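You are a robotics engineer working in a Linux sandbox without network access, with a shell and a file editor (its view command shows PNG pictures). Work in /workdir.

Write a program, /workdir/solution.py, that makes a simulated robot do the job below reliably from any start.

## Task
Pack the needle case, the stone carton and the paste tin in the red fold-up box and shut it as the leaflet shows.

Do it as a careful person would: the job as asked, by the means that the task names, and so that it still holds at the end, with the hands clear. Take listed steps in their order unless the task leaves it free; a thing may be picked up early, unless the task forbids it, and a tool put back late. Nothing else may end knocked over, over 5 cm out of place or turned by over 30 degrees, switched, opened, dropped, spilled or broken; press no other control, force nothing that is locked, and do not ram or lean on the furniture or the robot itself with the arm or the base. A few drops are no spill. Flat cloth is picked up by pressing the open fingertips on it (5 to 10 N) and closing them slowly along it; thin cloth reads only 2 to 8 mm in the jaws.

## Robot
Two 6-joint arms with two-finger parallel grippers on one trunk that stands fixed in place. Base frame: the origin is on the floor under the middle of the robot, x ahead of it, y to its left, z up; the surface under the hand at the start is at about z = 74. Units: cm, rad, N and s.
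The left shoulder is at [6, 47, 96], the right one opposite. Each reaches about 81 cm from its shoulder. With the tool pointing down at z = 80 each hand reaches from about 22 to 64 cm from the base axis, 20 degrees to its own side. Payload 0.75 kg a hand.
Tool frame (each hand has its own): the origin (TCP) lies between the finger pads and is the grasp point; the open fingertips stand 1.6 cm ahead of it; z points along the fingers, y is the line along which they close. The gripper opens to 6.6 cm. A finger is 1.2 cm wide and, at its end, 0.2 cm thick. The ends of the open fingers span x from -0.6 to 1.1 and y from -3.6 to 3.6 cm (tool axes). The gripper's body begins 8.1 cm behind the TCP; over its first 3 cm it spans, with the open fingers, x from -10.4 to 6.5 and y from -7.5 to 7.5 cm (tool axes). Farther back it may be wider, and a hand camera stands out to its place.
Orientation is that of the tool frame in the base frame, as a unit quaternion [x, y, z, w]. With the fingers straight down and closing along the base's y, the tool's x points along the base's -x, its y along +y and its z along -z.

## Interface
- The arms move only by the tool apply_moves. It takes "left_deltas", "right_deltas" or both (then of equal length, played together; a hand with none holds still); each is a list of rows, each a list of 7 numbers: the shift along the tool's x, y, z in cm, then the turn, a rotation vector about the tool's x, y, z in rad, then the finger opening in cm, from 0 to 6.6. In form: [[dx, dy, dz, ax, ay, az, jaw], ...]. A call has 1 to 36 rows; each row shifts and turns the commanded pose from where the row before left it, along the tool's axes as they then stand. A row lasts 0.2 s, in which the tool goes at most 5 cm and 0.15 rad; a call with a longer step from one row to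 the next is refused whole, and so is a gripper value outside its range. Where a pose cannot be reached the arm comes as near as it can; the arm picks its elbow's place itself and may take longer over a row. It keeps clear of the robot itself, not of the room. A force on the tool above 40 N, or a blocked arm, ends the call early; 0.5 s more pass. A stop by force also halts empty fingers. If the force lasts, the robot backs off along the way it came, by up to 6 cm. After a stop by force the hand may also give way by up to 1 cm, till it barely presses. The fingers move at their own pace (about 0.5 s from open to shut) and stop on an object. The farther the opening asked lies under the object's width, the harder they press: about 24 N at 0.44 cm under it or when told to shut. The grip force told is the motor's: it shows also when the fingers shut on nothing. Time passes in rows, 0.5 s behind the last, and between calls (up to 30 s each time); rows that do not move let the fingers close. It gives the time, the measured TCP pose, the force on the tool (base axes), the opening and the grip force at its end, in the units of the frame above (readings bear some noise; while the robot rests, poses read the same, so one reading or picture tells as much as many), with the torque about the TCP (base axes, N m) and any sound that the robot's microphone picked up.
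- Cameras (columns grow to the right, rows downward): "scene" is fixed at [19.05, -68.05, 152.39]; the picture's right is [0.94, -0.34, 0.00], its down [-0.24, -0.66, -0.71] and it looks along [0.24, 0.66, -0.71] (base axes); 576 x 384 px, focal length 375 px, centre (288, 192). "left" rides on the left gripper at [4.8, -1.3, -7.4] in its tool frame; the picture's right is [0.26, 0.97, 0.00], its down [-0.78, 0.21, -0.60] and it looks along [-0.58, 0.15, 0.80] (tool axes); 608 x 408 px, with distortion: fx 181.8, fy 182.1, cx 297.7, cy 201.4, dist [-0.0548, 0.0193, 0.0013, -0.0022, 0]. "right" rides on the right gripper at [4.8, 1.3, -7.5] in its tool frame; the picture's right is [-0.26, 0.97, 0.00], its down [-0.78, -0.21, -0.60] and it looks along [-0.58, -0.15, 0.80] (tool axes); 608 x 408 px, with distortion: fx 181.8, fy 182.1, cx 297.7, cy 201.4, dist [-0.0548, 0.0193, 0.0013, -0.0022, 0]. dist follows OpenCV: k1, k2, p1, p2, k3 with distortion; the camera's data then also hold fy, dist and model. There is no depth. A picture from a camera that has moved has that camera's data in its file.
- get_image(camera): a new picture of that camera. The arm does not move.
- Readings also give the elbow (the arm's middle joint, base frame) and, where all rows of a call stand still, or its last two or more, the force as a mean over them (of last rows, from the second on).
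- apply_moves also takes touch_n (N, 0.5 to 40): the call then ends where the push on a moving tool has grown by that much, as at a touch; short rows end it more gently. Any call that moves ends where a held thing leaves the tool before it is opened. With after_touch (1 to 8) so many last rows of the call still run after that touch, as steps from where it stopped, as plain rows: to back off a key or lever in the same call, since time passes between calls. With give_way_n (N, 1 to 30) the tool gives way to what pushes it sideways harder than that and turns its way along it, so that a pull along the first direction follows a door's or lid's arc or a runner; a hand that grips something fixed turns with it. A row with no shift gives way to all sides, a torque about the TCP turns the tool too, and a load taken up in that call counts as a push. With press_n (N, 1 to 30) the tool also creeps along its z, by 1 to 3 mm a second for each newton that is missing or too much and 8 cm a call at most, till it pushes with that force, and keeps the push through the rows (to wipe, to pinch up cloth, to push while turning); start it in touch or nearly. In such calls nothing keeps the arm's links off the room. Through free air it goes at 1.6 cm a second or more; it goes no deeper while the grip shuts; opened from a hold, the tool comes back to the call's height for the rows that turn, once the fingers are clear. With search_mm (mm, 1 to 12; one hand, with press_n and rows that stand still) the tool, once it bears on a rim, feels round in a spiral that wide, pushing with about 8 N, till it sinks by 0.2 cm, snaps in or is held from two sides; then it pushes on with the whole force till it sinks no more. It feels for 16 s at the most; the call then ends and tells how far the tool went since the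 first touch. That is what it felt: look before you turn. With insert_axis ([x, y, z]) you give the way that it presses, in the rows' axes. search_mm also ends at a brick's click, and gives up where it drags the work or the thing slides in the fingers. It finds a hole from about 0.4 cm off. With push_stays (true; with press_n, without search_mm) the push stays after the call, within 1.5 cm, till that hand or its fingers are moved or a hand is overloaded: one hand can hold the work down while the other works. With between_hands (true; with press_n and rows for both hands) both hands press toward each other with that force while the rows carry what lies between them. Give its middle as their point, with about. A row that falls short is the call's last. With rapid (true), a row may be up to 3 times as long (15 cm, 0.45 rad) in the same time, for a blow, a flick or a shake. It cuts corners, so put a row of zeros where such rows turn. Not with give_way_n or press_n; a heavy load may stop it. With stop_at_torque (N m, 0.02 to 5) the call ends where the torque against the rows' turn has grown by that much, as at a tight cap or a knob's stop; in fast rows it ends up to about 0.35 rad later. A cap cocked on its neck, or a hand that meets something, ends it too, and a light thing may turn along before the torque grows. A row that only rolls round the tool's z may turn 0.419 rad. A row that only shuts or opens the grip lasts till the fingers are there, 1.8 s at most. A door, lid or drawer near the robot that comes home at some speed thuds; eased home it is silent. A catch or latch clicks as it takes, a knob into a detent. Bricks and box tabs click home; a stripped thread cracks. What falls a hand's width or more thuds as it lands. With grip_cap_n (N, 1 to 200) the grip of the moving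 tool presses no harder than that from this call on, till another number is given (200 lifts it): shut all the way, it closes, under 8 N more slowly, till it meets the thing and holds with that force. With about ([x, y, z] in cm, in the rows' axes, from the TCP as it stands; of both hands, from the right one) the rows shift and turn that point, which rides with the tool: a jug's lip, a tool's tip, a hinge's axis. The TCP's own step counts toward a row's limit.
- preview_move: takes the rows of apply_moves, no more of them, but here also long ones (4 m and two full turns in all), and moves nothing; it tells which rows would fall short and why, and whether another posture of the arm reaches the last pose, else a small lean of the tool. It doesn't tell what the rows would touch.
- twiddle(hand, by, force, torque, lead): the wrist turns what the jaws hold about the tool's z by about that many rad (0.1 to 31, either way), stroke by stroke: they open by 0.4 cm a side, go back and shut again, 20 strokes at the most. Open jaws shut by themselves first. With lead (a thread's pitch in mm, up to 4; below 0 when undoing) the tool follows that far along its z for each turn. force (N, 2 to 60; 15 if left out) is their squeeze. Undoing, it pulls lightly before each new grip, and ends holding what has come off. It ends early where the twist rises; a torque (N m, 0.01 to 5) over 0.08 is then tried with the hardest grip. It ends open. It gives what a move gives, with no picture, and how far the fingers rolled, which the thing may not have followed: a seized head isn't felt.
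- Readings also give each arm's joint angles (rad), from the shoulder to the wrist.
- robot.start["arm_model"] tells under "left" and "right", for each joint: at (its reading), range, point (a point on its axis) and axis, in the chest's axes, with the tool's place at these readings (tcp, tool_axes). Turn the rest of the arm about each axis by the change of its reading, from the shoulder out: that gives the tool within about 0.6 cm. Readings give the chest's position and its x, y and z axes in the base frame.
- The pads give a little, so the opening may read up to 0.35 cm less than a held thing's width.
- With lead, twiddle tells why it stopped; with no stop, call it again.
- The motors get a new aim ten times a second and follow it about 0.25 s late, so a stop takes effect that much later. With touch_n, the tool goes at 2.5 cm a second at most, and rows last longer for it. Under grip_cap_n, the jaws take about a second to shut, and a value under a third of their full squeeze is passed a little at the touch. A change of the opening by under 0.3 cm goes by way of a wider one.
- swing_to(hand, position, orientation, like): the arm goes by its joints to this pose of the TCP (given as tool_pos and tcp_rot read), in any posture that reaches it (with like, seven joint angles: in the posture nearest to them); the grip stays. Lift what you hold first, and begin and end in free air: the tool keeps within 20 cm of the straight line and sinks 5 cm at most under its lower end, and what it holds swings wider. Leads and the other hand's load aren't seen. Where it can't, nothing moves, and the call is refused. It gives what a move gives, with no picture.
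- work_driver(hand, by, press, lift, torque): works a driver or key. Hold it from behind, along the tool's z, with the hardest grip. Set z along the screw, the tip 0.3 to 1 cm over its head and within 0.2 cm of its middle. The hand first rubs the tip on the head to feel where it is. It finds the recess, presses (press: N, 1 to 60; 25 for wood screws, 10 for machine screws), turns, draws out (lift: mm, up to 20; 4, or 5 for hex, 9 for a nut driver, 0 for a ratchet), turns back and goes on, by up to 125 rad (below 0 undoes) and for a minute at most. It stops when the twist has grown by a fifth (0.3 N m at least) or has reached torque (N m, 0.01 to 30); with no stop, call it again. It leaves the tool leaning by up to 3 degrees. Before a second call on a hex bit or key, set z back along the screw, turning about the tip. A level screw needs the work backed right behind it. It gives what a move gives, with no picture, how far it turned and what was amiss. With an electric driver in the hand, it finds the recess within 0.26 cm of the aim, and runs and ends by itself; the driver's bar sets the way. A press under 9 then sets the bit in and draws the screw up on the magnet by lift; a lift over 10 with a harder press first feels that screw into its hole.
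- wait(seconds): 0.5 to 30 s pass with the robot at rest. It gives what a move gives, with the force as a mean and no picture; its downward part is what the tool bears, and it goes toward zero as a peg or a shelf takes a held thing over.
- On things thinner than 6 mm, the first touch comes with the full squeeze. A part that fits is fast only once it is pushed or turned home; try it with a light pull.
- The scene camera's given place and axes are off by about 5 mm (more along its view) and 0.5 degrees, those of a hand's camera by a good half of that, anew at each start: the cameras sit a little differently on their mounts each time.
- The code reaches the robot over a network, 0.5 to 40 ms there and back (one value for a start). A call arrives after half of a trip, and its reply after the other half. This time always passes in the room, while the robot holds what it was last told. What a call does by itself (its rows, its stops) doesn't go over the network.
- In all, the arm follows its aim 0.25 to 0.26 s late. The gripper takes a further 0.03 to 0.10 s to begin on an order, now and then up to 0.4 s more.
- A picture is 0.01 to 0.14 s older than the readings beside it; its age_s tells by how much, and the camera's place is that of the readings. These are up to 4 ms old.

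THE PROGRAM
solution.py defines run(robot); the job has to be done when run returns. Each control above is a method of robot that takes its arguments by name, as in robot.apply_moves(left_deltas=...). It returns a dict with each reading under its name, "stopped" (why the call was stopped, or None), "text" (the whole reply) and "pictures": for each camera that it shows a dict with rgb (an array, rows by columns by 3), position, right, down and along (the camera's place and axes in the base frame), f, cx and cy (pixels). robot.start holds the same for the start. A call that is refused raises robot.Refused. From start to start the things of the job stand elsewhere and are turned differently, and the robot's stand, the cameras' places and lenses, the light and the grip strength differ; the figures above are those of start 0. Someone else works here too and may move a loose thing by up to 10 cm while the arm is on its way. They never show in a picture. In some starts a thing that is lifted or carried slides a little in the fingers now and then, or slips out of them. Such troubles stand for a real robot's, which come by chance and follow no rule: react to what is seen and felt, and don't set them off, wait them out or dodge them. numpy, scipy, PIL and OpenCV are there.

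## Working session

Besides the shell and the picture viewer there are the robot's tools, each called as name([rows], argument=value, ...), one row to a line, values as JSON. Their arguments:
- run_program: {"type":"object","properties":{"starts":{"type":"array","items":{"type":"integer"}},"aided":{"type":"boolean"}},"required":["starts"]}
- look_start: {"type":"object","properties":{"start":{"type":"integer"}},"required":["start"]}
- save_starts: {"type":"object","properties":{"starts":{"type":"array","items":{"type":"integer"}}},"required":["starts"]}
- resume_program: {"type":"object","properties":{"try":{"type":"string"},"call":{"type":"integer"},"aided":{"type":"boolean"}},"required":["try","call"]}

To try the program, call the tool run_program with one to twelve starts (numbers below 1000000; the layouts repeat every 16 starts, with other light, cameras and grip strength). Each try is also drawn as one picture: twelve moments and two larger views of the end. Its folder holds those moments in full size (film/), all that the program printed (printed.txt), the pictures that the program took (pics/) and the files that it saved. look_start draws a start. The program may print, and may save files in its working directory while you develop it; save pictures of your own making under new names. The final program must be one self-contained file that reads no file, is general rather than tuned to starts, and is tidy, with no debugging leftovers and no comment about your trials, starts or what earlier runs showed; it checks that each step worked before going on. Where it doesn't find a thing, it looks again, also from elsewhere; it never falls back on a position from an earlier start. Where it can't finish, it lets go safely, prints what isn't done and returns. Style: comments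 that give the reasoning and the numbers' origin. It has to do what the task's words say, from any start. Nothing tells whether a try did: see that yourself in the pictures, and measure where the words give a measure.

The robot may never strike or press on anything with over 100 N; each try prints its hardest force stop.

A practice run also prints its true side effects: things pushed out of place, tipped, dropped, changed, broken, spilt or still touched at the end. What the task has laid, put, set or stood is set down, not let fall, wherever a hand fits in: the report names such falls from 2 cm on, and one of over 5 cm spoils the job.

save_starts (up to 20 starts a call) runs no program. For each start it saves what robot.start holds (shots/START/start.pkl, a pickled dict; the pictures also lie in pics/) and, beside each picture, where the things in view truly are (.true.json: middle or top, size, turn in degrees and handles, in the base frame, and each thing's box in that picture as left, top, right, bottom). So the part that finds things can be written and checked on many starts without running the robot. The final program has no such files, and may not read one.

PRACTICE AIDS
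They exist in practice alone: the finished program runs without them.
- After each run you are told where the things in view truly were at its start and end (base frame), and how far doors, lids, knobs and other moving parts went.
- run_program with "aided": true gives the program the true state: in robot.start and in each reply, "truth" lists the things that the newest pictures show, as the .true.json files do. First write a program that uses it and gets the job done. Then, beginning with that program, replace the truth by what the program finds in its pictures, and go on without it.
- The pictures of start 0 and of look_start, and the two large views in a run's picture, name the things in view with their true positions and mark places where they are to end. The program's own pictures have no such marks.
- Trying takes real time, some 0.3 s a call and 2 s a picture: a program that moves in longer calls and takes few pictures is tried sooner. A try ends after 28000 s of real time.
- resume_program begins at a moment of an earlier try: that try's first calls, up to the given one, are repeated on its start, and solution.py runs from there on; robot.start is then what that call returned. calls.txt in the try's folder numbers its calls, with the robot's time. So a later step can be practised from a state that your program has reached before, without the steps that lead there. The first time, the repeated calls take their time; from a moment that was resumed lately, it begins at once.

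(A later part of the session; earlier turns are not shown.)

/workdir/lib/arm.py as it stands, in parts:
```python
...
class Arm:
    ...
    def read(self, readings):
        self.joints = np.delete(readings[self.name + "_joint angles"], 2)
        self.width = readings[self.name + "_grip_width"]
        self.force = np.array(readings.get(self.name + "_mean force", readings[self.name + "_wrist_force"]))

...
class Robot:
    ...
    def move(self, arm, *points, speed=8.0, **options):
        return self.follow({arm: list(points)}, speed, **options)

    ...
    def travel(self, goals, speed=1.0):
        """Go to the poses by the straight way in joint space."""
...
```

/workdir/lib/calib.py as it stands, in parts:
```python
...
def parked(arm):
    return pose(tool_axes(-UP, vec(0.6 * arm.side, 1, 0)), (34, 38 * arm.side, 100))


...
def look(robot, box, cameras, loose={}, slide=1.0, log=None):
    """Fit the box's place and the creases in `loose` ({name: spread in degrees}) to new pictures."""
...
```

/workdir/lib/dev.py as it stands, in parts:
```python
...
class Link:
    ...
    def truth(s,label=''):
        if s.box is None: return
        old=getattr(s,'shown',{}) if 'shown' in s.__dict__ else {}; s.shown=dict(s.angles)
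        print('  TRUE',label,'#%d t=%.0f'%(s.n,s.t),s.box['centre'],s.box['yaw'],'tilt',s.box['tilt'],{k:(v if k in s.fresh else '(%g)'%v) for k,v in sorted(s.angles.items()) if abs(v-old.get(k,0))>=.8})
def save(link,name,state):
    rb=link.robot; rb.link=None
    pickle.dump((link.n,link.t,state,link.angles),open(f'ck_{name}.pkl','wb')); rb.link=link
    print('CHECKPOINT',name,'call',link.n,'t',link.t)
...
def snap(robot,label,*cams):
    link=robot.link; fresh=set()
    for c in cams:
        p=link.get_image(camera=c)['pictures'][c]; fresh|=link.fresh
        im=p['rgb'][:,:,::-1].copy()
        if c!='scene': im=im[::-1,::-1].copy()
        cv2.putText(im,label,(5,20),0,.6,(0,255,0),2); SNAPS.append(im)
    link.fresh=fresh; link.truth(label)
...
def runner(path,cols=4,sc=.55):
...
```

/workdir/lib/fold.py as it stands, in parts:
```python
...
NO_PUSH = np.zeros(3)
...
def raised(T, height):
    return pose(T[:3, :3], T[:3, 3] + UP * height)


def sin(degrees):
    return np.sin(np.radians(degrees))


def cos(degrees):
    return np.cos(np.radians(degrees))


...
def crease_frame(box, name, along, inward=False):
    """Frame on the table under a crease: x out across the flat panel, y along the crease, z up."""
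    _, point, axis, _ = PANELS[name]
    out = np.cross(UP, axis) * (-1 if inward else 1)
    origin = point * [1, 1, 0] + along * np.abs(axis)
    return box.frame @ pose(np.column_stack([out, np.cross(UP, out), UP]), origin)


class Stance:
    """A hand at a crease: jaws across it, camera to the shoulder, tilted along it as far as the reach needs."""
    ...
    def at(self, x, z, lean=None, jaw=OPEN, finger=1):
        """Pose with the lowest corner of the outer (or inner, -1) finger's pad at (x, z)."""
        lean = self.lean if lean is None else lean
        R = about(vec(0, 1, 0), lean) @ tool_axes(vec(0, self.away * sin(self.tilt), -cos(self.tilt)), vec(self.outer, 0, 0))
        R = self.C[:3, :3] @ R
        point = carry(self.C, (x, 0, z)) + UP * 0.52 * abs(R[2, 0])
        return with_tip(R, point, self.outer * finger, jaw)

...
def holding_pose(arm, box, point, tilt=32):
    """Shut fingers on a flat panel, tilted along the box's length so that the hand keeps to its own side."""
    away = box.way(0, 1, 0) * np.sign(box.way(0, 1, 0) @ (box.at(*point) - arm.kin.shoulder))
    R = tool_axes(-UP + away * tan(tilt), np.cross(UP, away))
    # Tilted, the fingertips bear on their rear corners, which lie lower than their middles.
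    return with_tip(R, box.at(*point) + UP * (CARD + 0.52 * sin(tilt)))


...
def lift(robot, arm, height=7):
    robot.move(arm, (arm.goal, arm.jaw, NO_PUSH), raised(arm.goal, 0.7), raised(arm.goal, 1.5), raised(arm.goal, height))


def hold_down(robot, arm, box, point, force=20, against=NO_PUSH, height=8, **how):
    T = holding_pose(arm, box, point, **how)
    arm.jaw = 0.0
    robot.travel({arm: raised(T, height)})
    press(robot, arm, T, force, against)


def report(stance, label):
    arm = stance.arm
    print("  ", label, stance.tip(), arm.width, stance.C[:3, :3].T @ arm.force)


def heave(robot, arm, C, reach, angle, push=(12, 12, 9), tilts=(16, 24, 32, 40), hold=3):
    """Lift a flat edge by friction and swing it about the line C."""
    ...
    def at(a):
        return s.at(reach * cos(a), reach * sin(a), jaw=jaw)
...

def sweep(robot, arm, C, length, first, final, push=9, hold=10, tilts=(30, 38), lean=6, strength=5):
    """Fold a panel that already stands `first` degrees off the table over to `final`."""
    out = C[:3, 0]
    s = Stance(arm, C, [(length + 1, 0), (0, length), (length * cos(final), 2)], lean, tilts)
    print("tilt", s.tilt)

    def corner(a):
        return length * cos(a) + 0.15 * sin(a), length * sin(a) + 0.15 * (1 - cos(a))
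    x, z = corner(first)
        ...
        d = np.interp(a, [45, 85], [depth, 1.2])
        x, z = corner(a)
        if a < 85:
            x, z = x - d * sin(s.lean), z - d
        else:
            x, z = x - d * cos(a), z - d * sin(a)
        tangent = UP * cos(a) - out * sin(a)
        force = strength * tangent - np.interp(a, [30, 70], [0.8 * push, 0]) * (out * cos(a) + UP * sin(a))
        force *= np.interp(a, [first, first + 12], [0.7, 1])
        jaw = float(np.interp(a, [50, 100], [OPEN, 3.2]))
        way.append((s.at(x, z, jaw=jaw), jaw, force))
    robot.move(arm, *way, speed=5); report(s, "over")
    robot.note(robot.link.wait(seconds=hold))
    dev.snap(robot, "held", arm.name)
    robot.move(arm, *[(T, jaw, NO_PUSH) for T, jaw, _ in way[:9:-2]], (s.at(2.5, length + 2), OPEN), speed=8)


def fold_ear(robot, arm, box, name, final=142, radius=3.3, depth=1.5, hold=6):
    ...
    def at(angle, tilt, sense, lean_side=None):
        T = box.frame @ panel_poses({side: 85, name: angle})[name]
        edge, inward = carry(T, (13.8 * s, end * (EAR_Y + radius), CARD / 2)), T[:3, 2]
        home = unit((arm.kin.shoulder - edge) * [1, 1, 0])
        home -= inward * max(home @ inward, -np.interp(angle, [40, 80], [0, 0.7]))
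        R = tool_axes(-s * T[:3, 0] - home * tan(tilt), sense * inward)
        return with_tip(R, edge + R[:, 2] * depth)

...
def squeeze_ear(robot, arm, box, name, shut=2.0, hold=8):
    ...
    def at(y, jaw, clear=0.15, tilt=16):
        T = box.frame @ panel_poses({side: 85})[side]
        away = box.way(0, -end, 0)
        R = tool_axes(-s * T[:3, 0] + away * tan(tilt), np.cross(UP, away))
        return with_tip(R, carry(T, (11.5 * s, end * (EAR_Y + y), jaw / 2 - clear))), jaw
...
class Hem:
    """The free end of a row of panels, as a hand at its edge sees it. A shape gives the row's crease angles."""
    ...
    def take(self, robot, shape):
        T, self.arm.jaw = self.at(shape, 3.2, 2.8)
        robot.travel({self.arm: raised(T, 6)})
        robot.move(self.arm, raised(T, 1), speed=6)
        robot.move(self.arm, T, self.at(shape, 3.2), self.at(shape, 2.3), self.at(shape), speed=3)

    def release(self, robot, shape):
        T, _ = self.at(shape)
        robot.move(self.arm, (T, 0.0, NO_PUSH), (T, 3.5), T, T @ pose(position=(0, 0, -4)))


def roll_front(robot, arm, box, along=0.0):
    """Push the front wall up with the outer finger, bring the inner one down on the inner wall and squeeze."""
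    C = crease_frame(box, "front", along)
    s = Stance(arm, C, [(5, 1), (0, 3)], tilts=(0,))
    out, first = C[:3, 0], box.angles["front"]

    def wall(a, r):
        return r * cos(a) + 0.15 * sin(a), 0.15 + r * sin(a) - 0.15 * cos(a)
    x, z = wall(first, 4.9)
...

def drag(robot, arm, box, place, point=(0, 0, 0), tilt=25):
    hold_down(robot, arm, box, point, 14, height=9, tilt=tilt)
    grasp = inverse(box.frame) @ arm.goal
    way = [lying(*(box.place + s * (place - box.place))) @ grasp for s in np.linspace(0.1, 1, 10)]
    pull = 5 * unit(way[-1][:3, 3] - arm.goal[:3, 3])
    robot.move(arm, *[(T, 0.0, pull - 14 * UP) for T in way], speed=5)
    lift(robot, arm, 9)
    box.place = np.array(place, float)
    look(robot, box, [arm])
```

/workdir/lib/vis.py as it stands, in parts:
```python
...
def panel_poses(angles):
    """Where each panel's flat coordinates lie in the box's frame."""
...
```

View /workdir/v/a.png

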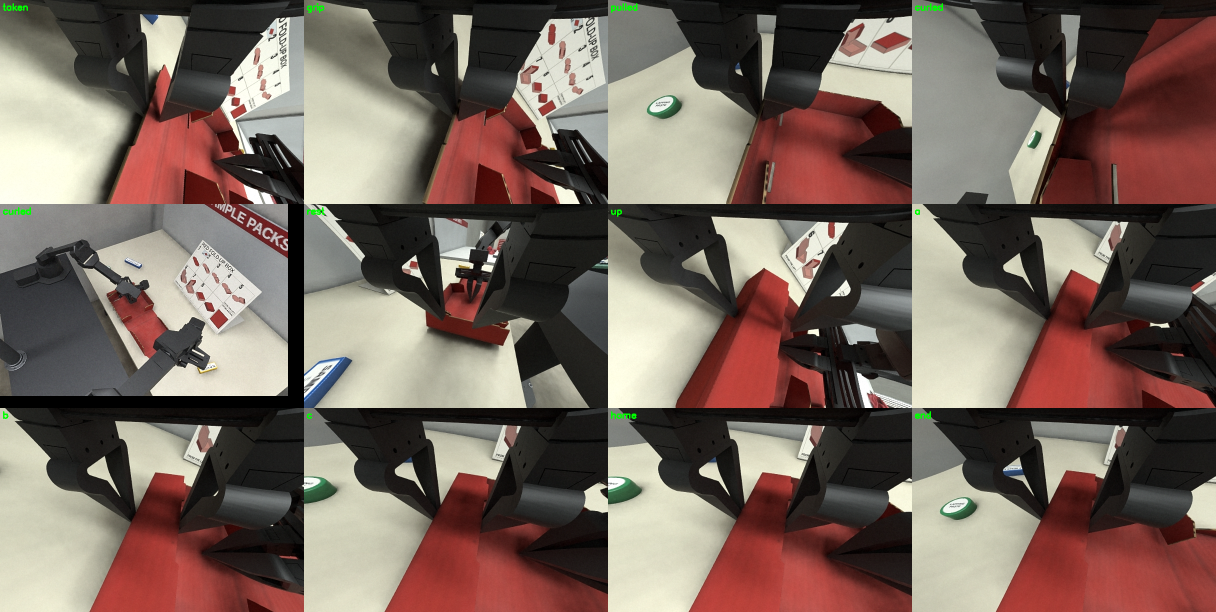

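```bash
cd /workdir; python - <<'E'
s=open('lib/fold.py').read()
a=s.index('def roll_front'); b=s.index('def drag')
s=s[:a]+'''def roll_front(robot, arm, box):
    """Push the front wall up with the outer finger, bring the inner one down on the inner wall and squeeze."""
    C = crease_frame(box, "front", 0)
    s = Stance(arm, C, [(5, 1), (0, 3)], tilts=(0,))
    out, first = C[:3, 0], box.angles["front"]

    def wall(a, r):
        return r * cos(a) + 0.15 * sin(a), 0.15 + r * sin(a) - 0.15 * cos(a)
    x, z = wall(first, 4.9)
    arm.jaw = OPEN
    robot.travel({arm: s.at(x + 2.5, z + 7, 25)})
    robot.move(arm, s.at(x + 1.5, 0.8, 30), speed=6)
    way = []
    for a in np.linspace(first, 88, 12):
        lean = np.interp(a, [first, 88], [30, 60])
        x, z = wall(a, 4.9)
        if a + lean < 90:
            x, z = x - 1.2 * sin(lean), z - 1.2 * cos(lean)
        else:
            x, z = wall(a, 3.8)
        way.append((s.at(x, max(z, 0.5), lean), OPEN, 4 * (UP * cos(a) - out * sin(a))))
    robot.move(arm, *way, speed=5); report(s, "up"); dev.snap(robot, "up", arm.name)
    way = [(s.at(0.25, z, lean, jaw), jaw, -4 * out - down * UP) for lean, jaw, z, down in (
        (56, 5.8, 4, 0), (52, 5.2, 4, 0), (47, 4.7, 4, 0), (42, 4.3, 4, 0), (25, 3.7, 3.9, 4), (12, 3.4, 3.4, 5), (6, 3.0, 2.6, 5), (3, 2.3, 1.9, 3), (0, 1.6, 1.5, 0))]
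    for part, label in ((way[:4], "a"), (way[4:5], "b"), (way[5:6], "c"), (way[6:7], "d"), (way[7:], "e")):
        if not robot.move(arm, *part, speed=4): return
        report(s, label); dev.snap(robot, label, arm.name)
    T = s.at(0.15, 1.3, 0, 1.0)
    robot.move(arm, (T, 1.2, NO_PUSH), (T, 0.0), T, T, T, speed=4); report(s, "home"); dev.snap(robot, "home", arm.name)
    robot.move(arm, (T, 3.0), T, T, raised(T, 6))
    box.angles.update(front=90, top=90, inner=90)


'''+s[b:]
open('lib/fold.py','w').write(s)
E
cat > solution.py <<'E'
import sys; sys.path.insert(0,'/workdir/lib')
from fold import *
@dev.runner('037_start9/ck_curl.pkl',4,.5)
def run(link,robot,box,L,R):
    roll_front(robot,L,box)
    lift(robot,R,9)
    dev.snap(robot,'end','left')
    dev.save(link,'front',(robot,box))
E
```

```text
(no output)
```

resume_program(try="037_start9", call=265, aided=true)

```text
start 9: the program ran to its end; ended at 596 s after 13 calls; force stops 1, the hardest at 40 N; side effects: sampler front is still touched; sampler roll is still touched; sampler inner is still touched; picture: runs/038_start9/film.png
truly, at the start (base frame, cm): needle case middle [55.4, 38.8, 74.9], turned 116.0 degrees; red fold-up box inside top [44.0, 9.5, 74.3], turned -180.0 degrees; stone carton middle [51.8, -41.3, 75.0], turned 166.0 degrees; paste tin middle [37.2, 41.7, 75.0], turned -68.0 degrees; red fold-up box middle [44.0, 9.6, 74.1], turned -180.0 degrees; red fold-up box inner wall middle [44.0, 26.1, 74.1], turned to 0.0 degrees (shut 90.0, open 0.0); red fold-up box wall top middle [44.0, 23.5, 74.1], turned to -0.0 degrees (shut 90.0, open 0.0); red fold-up box right back ear middle [32.5, -1.4, 74.1], turned to 0.0 degrees (shut 90.0, open 0.0);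 red fold-up box right lid wing middle [33.5, -12.3, 74.1], turned to 0.0 degrees (shut 90.0, open 0.0); red fold-up box front wall middle [44.0, 20.7, 74.1], turned to -0.0 degrees (shut 90.0, open 0.0); red fold-up box right front ear middle [32.4, 20.9, 74.1], turned to -0.0 degrees (shut 90.0, open 0.0); red fold-up box left front ear middle [55.5, 20.9, 74.1], turned to -0.0 degrees (shut 90.0, open 0.0); red fold-up box right side middle [32.4, 9.6, 74.1], turned to 0.0 degrees (shut 90.0, open 0.0); red fold-up box lid middle [44.0, -12.0, 74.1], turned to 0.0 degrees (shut 90.0, open 0.0); red fold-up box back wall middle [44.0, -1.4, 74.1], turned to -0.0 degrees (shut 90.0, open 0.0); red fold-up box lid flap middle [44.1, -22.1, 74.1], turned to 0.0 degrees (shut 90.0, open 0.0)
truly, at the end (base frame, cm): needle case middle [55.4, 38.8, 74.9], turned 116.0 degrees; red fold-up box inside top [37.6, 7.7, 74.3], turned -179.0 degrees; stone carton middle [51.8, -41.3, 75.0], turned 166.0 degrees; paste tin middle [37.2, 41.7, 75.0], turned -68.0 degrees; red fold-up box middle [37.6, 7.8, 74.1], turned -179.0 degrees; red fold-up box wall top middle [37.4, 16.4, 79.3], turned to 17.2 degrees (shut 90.0, open 0.0); red fold-up box inner wall middle [37.5, 14.0, 79.5], turned to 76.8 degrees (shut 90.0, open 0.0); red fold-up box front wall middle [37.4, 16.5, 76.6], turned to 89.6 degrees (shut 90.0, open 0.0); red fold-up box left front ear middle [44.1, 16.2, 77.0], turned to 91.0 degrees (shut 90.0, open 0.0); red fold-up box right front ear middle [30.7, 16.0, 77.0], turned to 90.9 degrees (shut 90.0, open 0.0); red fold-up box left side middle [47.2, 8.0, 76.5], turned to 79.4 degrees (shut 90.0, open 0.0); red fold-up box right side middle [28.0, 7.6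, 76.5], turned to 79.5 degrees (shut 90.0, open 0.0); red fold-up box left back ear middle [44.7, -0.3, 77.0], turned to 91.0 degrees (shut 90.0, open 0.0); red fold-up box right back ear middle [30.9, -0.7, 77.0], turned to 89.3 degrees (shut 90.0, open 0.0); red fold-up box back wall middle [37.8, -3.2, 74.1], turned to 0.0 degrees (shut 90.0, open 0.0); red fold-up box lid middle [38.1, -13.8, 74.1], turned to -0.0 degrees (shut 90.0, open 0.0)
truly, parts that move: red fold-up box inner wall turns from 90 (shut) to 0 (open) degrees: 0 at the start, 0 to 93.7 on the way, 76.8 at the end; red fold-up box wall top turns from 90 (shut) to 0 (open) degrees: -0 at the start, -0 to 26.2 on the way, 17.2 at the end; red fold-up box right back ear turns from 90 (shut) to 0 (open) degrees: 0 at the start, 0 to 89.8 on the way, 89.3 at the end; red fold-up box right lid wing turns from 90 (shut) to 0 (open) degrees: 0 at the start, 0 to 0 on the way, 0 at the end; red fold-up box front wall turns from 90 (shut) to 0 (open) degrees: -0 at the start, -0 to 92.4 on the way, 89.6 at the end; red fold-up box right front ear turns from 90 (shut) to 0 (open) degrees: -0 at the start, -0 to 101.1 on the way, 90.9 at the end; red fold-up box left front ear turns from 90 (shut) to 0 (open) degrees: -0 at the start, -0 to 100.4 on the way, 91 at the end; red fold-up box right side turns from 90 (shut) to 0 (open) degrees: 0 at the start, 0 to 80.9 on the way, 79.5 at the end
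   up [0.46 0.02 3.94] 6.6 [2.53 0.6  2.3 ]
  TRUE up #269 t=587 [37.5, 8.1, 74.1] -178.0 tilt 0 {'back ear+': 89.4, 'back ear-': 91.0, 'front': 87.4, 'front ear+': 88.9, 'front ear-': 88.9, 'inner': 54.6, 'side+': 78.0, 'side-': 77.6, 'top': 12.1, 'wing+': '(97.6)', 'wing-': '(101.7)'}
   a [0.1  0.04 4.1 ] 4.32 [ 5.65  1.17 -2.7 ]
  TRUE a #271 t=589 [37.5, 8.1, 74.1] -178.0 tilt 0 {'front': 92.1, 'front ear+': 99.1, 'front ear-': 98.7}
   b [ 0.43 -0.08  4.17] 3.7 [12.14  5.61 14.5 ]
  TRUE b #273 t=590 [37.5, 8.1, 74.1] -178.0 tilt 0 {'front ear+': 100.7, 'front ear-': 99.8, 'inner': 71.5, 'top': 15.3}
   c [ 0.07 -0.19  4.89] 3.23 [20.55 13.28 27.1 ]
  TRUE c #275 t=591 [37.5, 8.1, 74.1] -178.0 tilt 0 {'inner': 72.5, 'side+': 78.9, 'side-': 78.9, 'top': 17.7}
   [276 t=592.3] ['stopped in row 2 (left hand): the force on the tool passed its limit at 40 N (the readings are from after the stop); the commanded pose is now the measured one']
STOP stopped in row 2 (left hand): the force on the tool passed its limit at 40 N (the readings are from after the stop); the commanded pose is now the measured one []
  TRUE end #278 t=596 [37.6, 7.8, 74.1] -179.0 tilt 0 {'front': 89.6, 'front ear+': 90.9, 'front ear-': 91.0, 'inner': 76.8}
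CHECKPOINT front call 278 t 595.5
```

View /workdir/v/a.png

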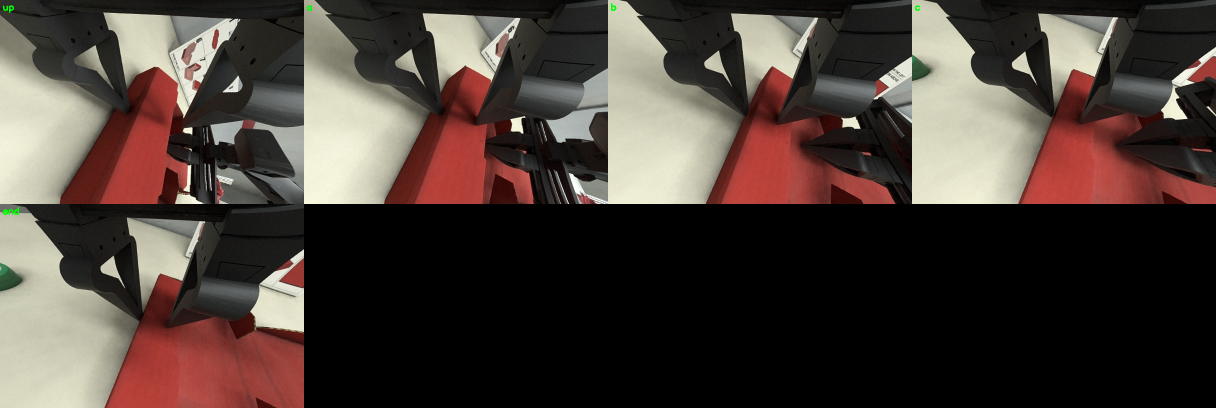

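```bash
cd /workdir; cat runs/028_start9/solution.py; grep -n "TRUE" runs/028_start9/printed.txt runs/032_start9/printed.txt runs/033_start9/printed.txt | cut -c1-230 | head -50
```

```text
import sys; sys.path.insert(0,'/workdir/lib')
from fold import *
def run(r):
    link,(robot,box)=dev.load(r,'026_start9/ck_tipped.pkl'); robot.link=link; link.robot=robot
    L,R=robot.arms
    box.angles['side+']=14.6
    robot.travel({R:raised(holding_pose(R,box,(5,6,0)),12)})
    def wall(name,s,mid,length,holder,lifter):
        y=2*holder.side
        C=crease_frame(box,name,mid+y)
        hold_down(robot,holder,box,(-4.5*s,mid-y,0),against=4*C[:3,0],height=9); print(holder.force)
        sweep(robot,lifter,C,length,box.angles[name],148)
        lift(robot,holder,9)
        box.angles[name]=78
        dev.snap(robot,'after','scene')
        look(robot,box,[holder],{name:10}); print(box.place,box.angles[name])
    wall('side-',-1,0,4.83,R,L)
    robot.travel({R:raised(holding_pose(R,box,(12,6,0)),9)})
    wall('side+',1,0,4.83,L,R)
    dev.save(link,'sides',(robot,box))
    robot.travel({R:raised(holding_pose(R,box,(-12,22,0)),12)})
    for name,s,holder,lifter in (('wing+',1,L,R),('wing-',-1,R,L)):
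        C=crease_frame(box,name,22,inward=True)
        hold_down(robot,holder,box,(11.2*s,22,0),against=5*C[:3,0],height=10,tilt=28); print(holder.force)
        heave(robot,lifter,C,21.43,48)
        lift(robot,holder)
        dev.snap(robot,'after','scene')
        box.angles[name]=12
        look(robot,box,[holder],{name:10}); print(box.place,box.angles[name])
    dev.save(link,'wtip',(robot,box))
    dev.finish(link,4,.55)
runs/028_start9/printed.txt:5:  TRUE held #80 t=164 [39.8, 8.6, 74.1] -180.0 tilt 0 {'back ear-': -12.8, 'front ear-': -12.8, 'side+': 14.6, 'side-': 140.7, 'wing+': '(1.4)', 'wing-': '(1.4)'}
runs/028_start9/printed.txt:6:  TRUE after #83 t=170 [40.0, 8.6, 74.1] -180.0 tilt 0 {'back ear-': -1.0, 'front ear-': -1.1, 'side+': 14.6, 'side-': 83.4, 'wing+': '(1.4)', 'wing-': '(1.4)'}
runs/028_start9/printed.txt:12:  TRUE held #94 t=196 [39.9, 8.7, 74.1] -180.0 tilt 0 {'back ear+': -17.1, 'back ear-': -1.0, 'front ear+': -17.1, 'front ear-': -1.1, 'side+': 142.3, 'side-': 83.3, 'wing+': '(1.4)', 'wing-': '(1.4)
runs/028_start9/printed.txt:13:  TRUE after #97 t=202 [39.9, 8.7, 74.2] -180.0 tilt 0 {'back ear+': -4.7, 'back ear-': -1.0, 'front ear+': -4.7, 'front ear-': -1.1, 'side+': 84.3, 'side-': 83.3, 'wing+': 1.3, 'wing-': '(1.4)'}
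runs/028_start9/printed.txt:21:  TRUE top #109 t=226 [37.1, 8.4, 81.1] 180.0 tilt 49 {'back ear+': -2.0, 'back ear-': -1.0, 'front ear+': -3.6, 'front ear-': -1.0, 'side+': 83.8, 'side-': 83.3, 'wing+': 44.8, 'wing-': 2.7}
runs/028_start9/printed.txt:22:  TRUE after #112 t=232 [40.5, 8.0, 74.2] 179.0 tilt 0 {'back ear+': -2.6, 'back ear-': -1.0, 'front ear+': -3.6, 'front ear-': -1.0, 'side+': 83.6, 'side-': 82.9, 'wing+': 9.6, 'wing-': 1.3}
runs/028_start9/printed.txt:29:  TRUE top #123 t=252 [43.1, 8.1, 80.6] 180.0 tilt 44 {'back ear+': -2.7, 'back ear-': -1.0, 'front ear+': -3.6, 'front ear-': '(-1)', 'side+': 83.6, 'side-': 82.8, 'wing+': 26.1, 'wing-': 40.9}
runs/028_start9/printed.txt:30:  TRUE after #126 t=258 [40.2, 7.9, 74.2] -178.0 tilt 0 {'back ear+': -2.7, 'back ear-': -1.0, 'front ear+': -3.6, 'front ear-': '(-1)', 'side+': 83.6, 'side-': 82.7, 'wing+': 15.3, 'wing-': 12.1}
runs/032_start9/printed.txt:2:  TRUE  #159 t=333 [39.0, 1.4, 74.1] -179.0 tilt 0 {'back ear+': -2.7, 'back ear-': -0.9, 'front ear+': -3.6, 'front ear-': '(-1)', 'side+': 83.5, 'side-': 82.5, 'wing+': 97.7, 'wing-': '(101.9)'}
runs/032_start9/printed.txt:6:  TRUE front ear+ #167 t=359 [39.0, 1.5, 74.1] -179.0 tilt 0 {'front ear+': 134.5, 'side+': 81.7}
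runs/032_start9/printed.txt:9:  TRUE front ear- #173 t=382 [39.0, 1.5, 74.3] -179.0 tilt 1 {'back': 0.9, 'front ear+': '(78.6)', 'front ear-': 136.7, 'side+': '(80.6)', 'side-': 78.1}
runs/032_start9/printed.txt:13:  TRUE back ear+ #184 t=413 [39.0, 1.6, 74.1] -179.0 tilt 0 {'back': 0.0, 'back ear+': 108.5, 'front ear-': 79.9, 'side+': 83.7, 'side-': 75.7}
runs/032_start9/printed.txt:14:  TRUE back ear+ #189 t=434 [39.4, 2.9, 74.2] 173.0 tilt 0 {'back ear+': 105.6, 'side+': 91.8}
runs/032_start9/printed.txt:17:  TRUE back ear- #195 t=447 [39.4, 2.9, 74.1] 173.0 tilt 0 {'back ear+': 61.4, 'back ear-': 105.3, 'side+': 84.6, 'side-': 88.5}
runs/032_start9/printed.txt:18:  TRUE back ear- #200 t=466 [39.3, 2.8, 74.1] 173.0 tilt 0 {'back ear-': 156.3, 'side-': 80.2}
runs/032_start9/printed.txt:20:  TRUE  #203 t=471 [39.1, 2.5, 74.1] 173.0 tilt 0 {'back ear-': 92.0}
runs/032_start9/printed.txt:26:  TRUE top #214 t=493 [38.9, 2.2, 74.1] 173.0 tilt 0 {'front': 8.4, 'inner': 8.4, 'top': 9.2}
runs/032_start9/printed.txt:28:  TRUE  #216 t=496 [38.9, 2.2, 74.1] 173.0 tilt 0 {'front': 0.1, 'inner': -0.1, 'top': -0.2}
runs/032_start9/printed.txt:31:  TRUE 9.5 #219 t=500 [38.9, 2.2, 74.1] 173.0 tilt 0 {}
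runs/032_start9/printed.txt:33:  TRUE 8.8 #221 t=500 [38.9, 2.3, 74.1] 173.0 tilt 0 {}
runs/032_start9/printed.txt:35:  TRUE 8 #223 t=501 [38.9, 2.3, 74.1] 173.0 tilt 0 {}
runs/032_start9/printed.txt:37:  TRUE 6.8 #225 t=502 [38.9, 2.3, 74.1] 173.0 tilt 0 {}
runs/032_start9/printed.txt:39:  TRUE 5 #227 t=504 [38.9, 2.3, 74.1] 173.0 tilt 0 {}
runs/032_start9/printed.txt:41:  TRUE 3 #229 t=505 [38.9, 2.3, 74.1] 173.0 tilt 0 {}
runs/032_start9/printed.txt:43:  TRUE 1 #231 t=506 [38.9, 2.3, 74.1] 173.0 tilt 0 {}
runs/032_start9/printed.txt:45:  TRUE -1 #233 t=507 [38.9, 2.3, 74.1] 173.0 tilt 0 {}
runs/033_start9/printed.txt:3:  TRUE back ear+ #184 t=414 [39.0, 1.6, 74.1] -179.0 tilt 0 {'back ear+': 107.6, 'back ear-': -0.9, 'front ear+': 78.5, 'front ear-': 79.9, 'side+': 83.3, 'side-': 75.7, 'wing+': 97.6, 'wing-': '(101.
runs/033_start9/printed.txt:4:  TRUE back ear+ #189 t=434 [39.1, 1.6, 74.1] -179.0 tilt 0 {'back ear+': 153.6, 'side+': 81.8}
runs/033_start9/printed.txt:7:  TRUE back ear- #195 t=448 [39.1, 1.6, 74.1] -179.0 tilt 0 {'back ear+': 89.9, 'back ear-': 105.9, 'side+': 80.9, 'side-': 85.0}
runs/033_start9/printed.txt:8:  TRUE back ear- #200 t=467 [39.1, 1.6, 74.1] -179.0 tilt 0 {'back ear-': 154.5, 'side-': 78.7}
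runs/033_start9/printed.txt:10:  TRUE  #203 t=472 [39.1, 1.6, 74.1] -179.0 tilt 0 {'back ear-': 91.6}
runs/033_start9/printed.txt:16:  TRUE top #214 t=493 [38.5, 1.3, 74.1] 179.0 tilt 0 {'inner': 0.9, 'side+': 92.1}
runs/033_start9/printed.txt:18:  TRUE  #216 t=496 [38.5, 1.3, 74.1] 179.0 tilt 0 {}
runs/033_start9/printed.txt:23:  TRUE held #222 t=516 [38.4, 1.4, 74.1] 179.0 tilt 0 {}
runs/033_start9/printed.txt:25:  TRUE  #224 t=518 [38.4, 1.4, 74.1] 179.0 tilt 0 {}
runs/033_start9/printed.txt:32:  TRUE pulled #228 t=526 [38.4, 1.4, 74.1] 179.0 tilt 0 {}
runs/033_start9/printed.txt:34:  TRUE  #230 t=530 [38.4, 1.4, 74.1] 179.0 tilt 0 {}
runs/033_start9/printed.txt:37:  TRUE up #234 t=537 [38.4, 1.4, 74.2] 179.0 tilt 0 {'top': -0.2}
runs/033_start9/printed.txt:39:  TRUE a #236 t=540 [38.4, 1.4, 74.2] 179.0 tilt 0 {}
runs/033_start9/printed.txt:41:  TRUE b #238 t=541 [38.4, 1.4, 74.2] 179.0 tilt 0 {}
runs/033_start9/printed.txt:43:  TRUE c #240 t=542 [38.4, 1.4, 74.2] 179.0 tilt 0 {}
runs/033_start9/printed.txt:45:  TRUE home #242 t=544 [38.4, 1.5, 74.1] 179.0 tilt 0 {'back ear+': 88.1}
runs/033_start9/printed.txt:46:  TRUE end #245 t=550 [38.3, 0.8, 74.1] 179.0 tilt 0 {'side+': 84.8}
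```

```bash
cd /workdir; python - <<'E'
s=open('lib/fold.py').read()
s=s.replace("panel_poses({side: 85, name: angle})","panel_poses({side: 90, name: angle})").replace("panel_poses({side: 85})","panel_poses({side: 90})")
s=s.replace("force *= np.interp(a, [first, first + 12], [0.7, 1])","force *= np.interp(a, [first, first + 12, 120, 150], [0.7, 1, 1, press / strength])").replace("lean=6, strength=5):","lean=6, strength=5, press=5):")
s+='''

def form_front(robot, arm, holder, box):
    C = crease_frame(box, "front", 0); out = C[:3, 0]
    h = Hem(arm, box, ("front", "top", "inner"), 4.65)
    a = (0, box.angles["top"], box.angles["inner"])
    h.take(robot, a); report(h.stance, "taken")
    b = (3, 23, 23); c = (50, 18, 18); d = (22, 25, 25); e = (20, 30, 92); f = (26, 15, 55)
    robot.move(arm, *h.way(a, b), *h.way(b, c, 5 * (UP * cos(50) - out * sin(50))), speed=5)
    robot.link.wait(seconds=3); dev.snap(robot, "pulled", arm.name)
    robot.move(arm, *h.way(c, d), speed=5)
    lift(robot, holder, 9); robot.travel({holder: parked(holder)})
    robot.move(arm, *h.way(d, e), speed=7); robot.link.wait(seconds=8); dev.snap(robot, "curled", arm.name)
    robot.move(arm, *h.way(e, f), speed=7)
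    h.release(robot, f)
    box.angles.update(zip(h.row, f))
'''
open('lib/fold.py','w').write(s)
E
cat > solution.py <<'E'
import sys; sys.path.insert(0,'/workdir/lib')
from fold import *
@dev.runner('026_start9/ck_tipped.pkl',5,.4)
def run(link,robot,box,L,R):
    box.angles['side+']=14.6
    robot.travel({R:raised(holding_pose(R,box,(5,6,0)),12)})
    def wall(name,s,mid,length,holder,lifter,final,press):
        y=2*holder.side
        C=crease_frame(box,name,mid+y)
        hold_down(robot,holder,box,(-4.5*s,mid-y,0),against=4*C[:3,0],height=9)
        sweep(robot,lifter,C,length,box.angles[name],final,press=press)
        lift(robot,holder,9)
        box.angles[name]=92
        loose={name:10}
        if mid==0: loose.update({'front ear'+name[-1]:15,'back ear'+name[-1]:15})
        look(robot,box,[holder,lifter],loose); print(box.place,[box.angles[n] for n in loose]); link.truth()
    wall('side-',-1,0,4.83,R,L,160,8)
    robot.travel({R:raised(holding_pose(R,box,(12,6,0)),9)})
    wall('side+',1,0,4.83,L,R,168,10)
    dev.save(link,'sides',(robot,box))
    robot.travel({R:raised(holding_pose(R,box,(-12,22,0)),12)})
    for name,s,holder,lifter in (('wing+',1,L,R),('wing-',-1,R,L)):
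        C=crease_frame(box,name,22,inward=True)
        hold_down(robot,holder,box,(11.2*s,22,0),against=5*C[:3,0],height=10,tilt=28)
        heave(robot,lifter,C,21.43,48)
        lift(robot,holder)
        box.angles[name]=12
        look(robot,box,[holder],{name:10}); print(box.place,box.angles[name]); link.truth()
    dev.save(link,'wtip',(robot,box))
    wall('wing-',-1,22,4.07,L,R,150,5)
    robot.travel({L:raised(holding_pose(L,box,(12,16,0)),9)})
    wall('wing+',1,22,4.07,R,L,150,5)
    dev.save(link,'wings',(robot,box))
    robot.travel({R:raised(holding_pose(R,box,(0,33,0),15),10)})
    C=crease_frame(box,'back',0)
    hold_down(robot,L,box,(0,0,0),against=4*C[:3,0],height=10)
    look(robot,box,[R]); print(box.place); link.truth()
    heave(robot,R,crease_frame(box,'back',0),24.94,48,push=(9,8,7),tilts=(0,8,16))
    box.angles.update(back=8,lid=3)
    look(robot,box,[R],{'back':6,'lid':6}); print(box.place,box.angles['back'],box.angles['lid']); link.truth()
    dev.save(link,'lidup',(robot,box))
    box.angles.update(back=link.angles['back'],lid=link.angles['lid'])
    h=Hem(R,box,('back','lid','flap'),3.85)
    a=(box.angles['back'],box.angles['lid'],0); b=(a[0],a[1],max(0,47-a[0]-a[1])); c=(1,1,80); d=(0,1,138); e=(0,1,82)
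    h.take(robot,a); dev.snap(robot,'taken','right')
    robot.move(R,*h.way(a,b),*h.way(b,c),speed=5); dev.snap(robot,'80','right')
    lift(robot,L,9); robot.travel({L:parked(L)})
    robot.move(R,*h.way(c,d),speed=7); link.wait(seconds=8); dev.snap(robot,'curled','right')
    robot.move(R,*h.way(d,e),speed=7); h.release(robot,e)
    box.angles.update(zip(h.row,e))
    robot.travel({R:raised(holding_pose(R,box,(0,30,0),15),14)})
    look(robot,box,[R],{'back':4,'lid':4,'flap':8}); print(box.place,[box.angles[n] for n in h.row]); link.truth()
    dev.save(link,'flap',(robot,box))
E
```

```text
(no output)
```

resume_program(try="026_start9", call=70, aided=true)

```text
start 9: the program ran to its end; ended at 390 s after 117 calls; force stops 4, the hardest at 45 N; side effects: none; picture: runs/039_start9/film.png
truly, at the start (base frame, cm): needle case middle [55.4, 38.8, 74.9], turned 116.0 degrees; red fold-up box inside top [44.0, 9.5, 74.3], turned -180.0 degrees; stone carton middle [51.8, -41.3, 75.0], turned 166.0 degrees; paste tin middle [37.2, 41.7, 75.0], turned -68.0 degrees; red fold-up box middle [44.0, 9.6, 74.1], turned -180.0 degrees; red fold-up box inner wall middle [44.0, 26.1, 74.1], turned to 0.0 degrees (shut 90.0, open 0.0); red fold-up box wall top middle [44.0, 23.5, 74.1], turned to -0.0 degrees (shut 90.0, open 0.0); red fold-up box right back ear middle [32.5, -1.4, 74.1], turned to 0.0 degrees (shut 90.0, open 0.0); red fold-up box right lid wing middle [33.5, -12.3, 74.1], turned to 0.0 degrees (shut 90.0, open 0.0); red fold-up box front wall middle [44.0, 20.7, 74.1], turned to -0.0 degrees (shut 90.0, open 0.0); red fold-up box right front ear middle [32.4, 20.9, 74.1], turned to -0.0 degrees (shut 90.0, open 0.0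); red fold-up box left front ear middle [55.5, 20.9, 74.1], turned to -0.0 degrees (shut 90.0, open 0.0); red fold-up box right side middle [32.4, 9.6, 74.1], turned to 0.0 degrees (shut 90.0, open 0.0); red fold-up box lid middle [44.0, -12.0, 74.1], turned to 0.0 degrees (shut 90.0, open 0.0); red fold-up box back wall middle [44.0, -1.4, 74.1], turned to -0.0 degrees (shut 90.0, open 0.0); red fold-up box lid flap middle [44.1, -22.1, 74.1], turned to 0.0 degrees (shut 90.0, open 0.0)
truly, at the end (base frame, cm): needle case middle [55.4, 38.8, 74.9], turned 116.0 degrees; red fold-up box inside top [39.7, 11.3, 74.3], turned 173.0 degrees; stone carton middle [51.8, -41.3, 75.0], turned 166.0 degrees; paste tin middle [37.2, 41.7, 75.0], turned -68.0 degrees; red fold-up box middle [39.8, 11.5, 74.2], turned 173.0 degrees; red fold-up box lid flap middle [36.1, -20.0, 74.2], turned to 0.3 degrees (shut 90.0, open 0.0); red fold-up box lid middle [37.3, -10.0, 74.1], turned to 0.0 degrees (shut 90.0, open 0.0); red fold-up box right lid wing middle [26.8, -9.1, 74.2], turned to 0.1 degrees (shut 90.0, open 0.0); red fold-up box left lid wing middle [47.7, -11.5, 74.2], turned to 0.2 degrees (shut 90.0, open 0.0); red fold-up box back wall middle [38.5, 0.5, 74.2], turned to -0.0 degrees (shut 90.0, open 0.0); red fold-up box right back ear middle [28.6, 1.7, 76.5], turned to -10.0 degrees (shut 90.0, open 0.0); red fold-up box left back ear middle [48.5, -0.5, 76.5], turned to -17.6 degrees (shut 90.0, open 0.0); red fold-up box right front ear middle [31.1, 23.8, 76.5], turned to -10.0 degrees (shut 90.0, open 0.0); red fold-up box inner wall middle [41.7, 27.9, 74.2], turned to -0.0 degrees (shut 90.0, open 0.0); red fold-up box wall top middle [41.3, 25.2,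 74.2], turned to -0.0 degrees (shut 90.0, open 0.0); red fold-up box front wall middle [41.0, 22.5, 74.2], turned to 0.1 degrees (shut 90.0, open 0.0)
truly, parts that move: red fold-up box inner wall turns from 90 (shut) to 0 (open) degrees: 0 at the start, 0 to 0 on the way, -0 at the end; red fold-up box wall top turns from 90 (shut) to 0 (open) degrees: -0 at the start, -0 to -0 on the way, -0 at the end; red fold-up box right back ear turns from 90 (shut) to 0 (open) degrees: 0 at the start, -26.8 to 0.6 on the way, -10 at the end; red fold-up box right lid wing turns from 90 (shut) to 0 (open) degrees: 0 at the start, 0 to 4.7 on the way, 0.1 at the end; red fold-up box front wall turns from 90 (shut) to 0 (open) degrees: -0 at the start, -0 to 2.3 on the way, 0.1 at the end; red fold-up box right front ear turns from 90 (shut) to 0 (open) degrees: -0 at the start, -26.8 to 0.2 on the way, -10 at the end; red fold-up box left front ear turns from 90 (shut) to 0 (open) degrees: -0 at the start, -38.5 to 0.2 on the way, -17.7 at the end; red fold-up box right side turns from 90 (shut) to 0 (open) degrees: 0 at the start, -0.1 to 145.2 on the way, 82.3 at the end
04 -0.34  0.17] 6.6 [ 3.74 -3.35  8.  ]
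   over [-3.24 -0.46  0.48] 3.2 [-0.09 -0.11  1.8 ]
  TRUE held #139 t=288 [39.4, 9.8, 74.2] 172.0 tilt 0 {}
[ 39.68  10.12 172.72] [np.float64(80.28241728826806)]
  TRUE  #143 t=293 [39.4, 9.8, 74.2] 172.0 tilt 0 {}
tilt 30
   edge [-0.42  1.    3.91] 6.6 [ 0.35  0.45 -2.3 ]
   over [-5.79  0.41  4.89] 3.17 [ 6.92 -7.58  1.5 ]
  TRUE held #153 t=319 [39.4, 9.9, 74.2] 172.0 tilt 0 {}
[ 39.66  10.23 173.22] [np.float64(95.47082448756491)]
  TRUE  #157 t=324 [39.5, 9.8, 74.2] 173.0 tilt 0 {}
CHECKPOINT wings call 157 t 324.5
[ 39.68  10.03 173.12]
  TRUE  #162 t=332 [39.5, 9.8, 74.2] 173.0 tilt 0 {}
tilt 0
   low [25.87 -0.49  0.09] 6.6 [ 7.24 -4.87 17.7 ]
   [166 t=338.7] ['stopped in row 1 (right hand): the force on the tool passed its limit at 45 N (the readings are from after the stop); the commanded pose is now the measured one']
STOP stopped in row 1 (right hand): the force on the tool passed its limit at 45 N (the readings are from after the stop); the commanded pose is now the measured one []
   edge [25.56 -0.43  0.07] 4.92 [10.47 -5.58 20.49]
   down [24.05  0.16  0.27] 4.12 [ 1.68 -0.6  -3.3 ]
   top [16.38 -0.34 17.84] 4.12 [ 7.21 -4.67 -0.9 ]
  TRUE top #170 t=349 [39.7, 10.8, 74.2] 173.0 tilt 0 {}
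[ 39.94  10.98 173.44] 1.4759372783523679 -1.4362177196877293
  TRUE  #172 t=353 [39.7, 10.8, 74.2] 173.0 tilt 0 {}
CHECKPOINT lidup call 172 t 353.1
   [175 t=358.7] ['stopped in row 6 (right hand): the force on the tool passed its limit at 40 N (the readings are from after the stop); the commanded pose is now the measured one']
STOP stopped in row 6 (right hand): the force on the tool passed its limit at 40 N (the readings are from after the stop); the commanded pose is now the measured one []
  TRUE taken #176 t=359 [39.7, 10.8, 74.2] 173.0 tilt 0 {}
   [177 t=360.2] ['stopped in row 5 (right hand): the force on the tool passed its limit at 40 N (the readings are from after the stop); the commanded pose is now the measured one']
STOP stopped in row 5 (right hand): the force on the tool passed its limit at 40 N (the readings are from after the stop); the commanded pose is now the measured one []
  TRUE 80 #178 t=360 [39.8, 11.5, 74.1] 173.0 tilt 0 {}
  TRUE curled #183 t=380 [39.8, 11.5, 74.1] 173.0 tilt 0 {}
[ 39.97  11.35 173.96] [np.float64(1.391341952764814), np.float64(1.6526587590337583), np.float64(82.0736402679999)]
  TRUE  #187 t=390 [39.8, 11.5, 74.2] 173.0 tilt 0 {}
CHECKPOINT flap call 187 t 389.5
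```

```bash
cd /workdir; grep -v "^   \(low\|down\)\|^tilt" $(ls -d runs/* | tail -1)/printed.txt | cut -c1-260 | head -45
```

```text
   edge [5.25 0.32 0.18] 6.6 [16.4  -2.31  8.4 ]
   over [-2.49  0.3   2.06] 3.17 [ 8.    1.19 18.1 ]
  TRUE held #80 t=164 [39.9, 8.6, 74.1] -180.0 tilt 0 {'back ear-': -38.5, 'front ear-': -38.5, 'side+': 14.6, 'side-': 149.3, 'wing+': '(1.4)', 'wing-': '(1.4)'}
[ 39.96   8.99 180.94] [np.float64(90.77691669591978), np.float64(-18.687384642845775), np.float64(-0.5105206985487357)]
  TRUE  #84 t=170 [39.9, 8.6, 74.1] -180.0 tilt 0 {'back ear-': -17.7, 'front ear-': -17.7, 'side-': 88.3}
   edge [ 4.72 -0.15  0.1 ] 6.6 [9.48 4.85 0.6 ]
   [92 t=185.4] ['stopped in row 21 (right hand): the force on the tool passed its limit at 40 N (the readings are from after the stop); the commanded pose is now the measured one']
STOP stopped in row 21 (right hand): the force on the tool passed its limit at 40 N (the readings are from after the stop); the commanded pose is now the measured one []
   over [-2.45 -0.14  2.11] 3.33 [0.9  0.19 6.  ]
  TRUE held #94 t=196 [39.8, 8.8, 74.1] 180.0 tilt 0 {'back ear+': -18.0, 'front ear+': -18.0, 'side+': 141.6}
[ 40.64   9.38 179.92] [np.float64(83.50731804515829), np.float64(-8.835949325441135), np.float64(-10.359101422149449)]
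  TRUE  #98 t=202 [40.6, 8.9, 74.1] 179.0 tilt 0 {'back ear+': -10.1, 'front ear+': -10.1, 'side+': 82.6}
CHECKPOINT sides call 98 t 201.5
   edge [21.47 -0.01  0.14] 5.08 [-2.64 -4.29 10.15]
   top [13.08 -0.31 14.26] 5.12 [8.09 6.01 0.1 ]
  TRUE top #110 t=226 [39.9, 9.1, 74.2] 176.0 tilt 0 {}
[ 40.28   9.4  175.92] 2.785956043631513
  TRUE  #113 t=232 [39.9, 9.1, 74.2] 176.0 tilt 0 {}
   edge [18.08  1.78  0.21] 5.61 [ 5.63 -9.67  4.34]
   top [10.78 -0.56 19.05] 5.61 [ 4.57 -6.39 -0.7 ]
  TRUE top #127 t=257 [40.1, 9.4, 74.2] 175.0 tilt 0 {'wing+': -0.0}
[ 40.21   9.81 176.  ] 7.710988658722872
  TRUE  #130 t=263 [40.1, 9.4, 74.2] 176.0 tilt 0 {}
CHECKPOINT wtip call 130 t 262.7
   edge [ 4.04 -0.34  0.17] 6.6 [ 3.74 -3.35  8.  ]
   over [-3.24 -0.46  0.48] 3.2 [-0.09 -0.11  1.8 ]
  TRUE held #139 t=288 [39.4, 9.8, 74.2] 172.0 tilt 0 {}
[ 39.68  10.12 172.72] [np.float64(80.28241728826806)]
  TRUE  #143 t=293 [39.4, 9.8, 74.2] 172.0 tilt 0 {}
   edge [-0.42  1.    3.91] 6.6 [ 0.35  0.45 -2.3 ]
   over [-5.79  0.41  4.89] 3.17 [ 6.92 -7.58  1.5 ]
  TRUE held #153 t=319 [39.4, 9.9, 74.2] 172.0 tilt 0 {}
[ 39.66  10.23 173.22] [np.float64(95.47082448756491)]
  TRUE  #157 t=324 [39.5, 9.8, 74.2] 173.0 tilt 0 {}
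CHECKPOINT wings call 157 t 324.5
[ 39.68  10.03 173.12]
  TRUE  #162 t=332 [39.5, 9.8, 74.2] 173.0 tilt 0 {}
   [166 t=338.7] ['stopped in row 1 (right hand): the force on the tool passed its limit at 45 N (the readings are from after the stop); the commanded pose is now the measured one']
STOP stopped in row 1 (right hand): the force on the tool passed its limit at 45 N (the readings are from after the stop); the commanded pose is now the measured one []
   edge [25.56 -0.43  0.07] 4.92 [10.47 -5.58 20.49]
   top [16.38 -0.34 17.84] 4.12 [ 7.21 -4.67 -0.9 ]
  TRUE top #170 t=349 [39.7, 10.8, 74.2] 173.0 tilt 0 {}
[ 39.94  10.98 173.44] 1.4759372783523679 -1.4362177196877293
  TRUE  #172 t=353 [39.7, 10.8, 74.2] 173.0 tilt 0 {}
CHECKPOINT lidup call 172 t 353.1
```

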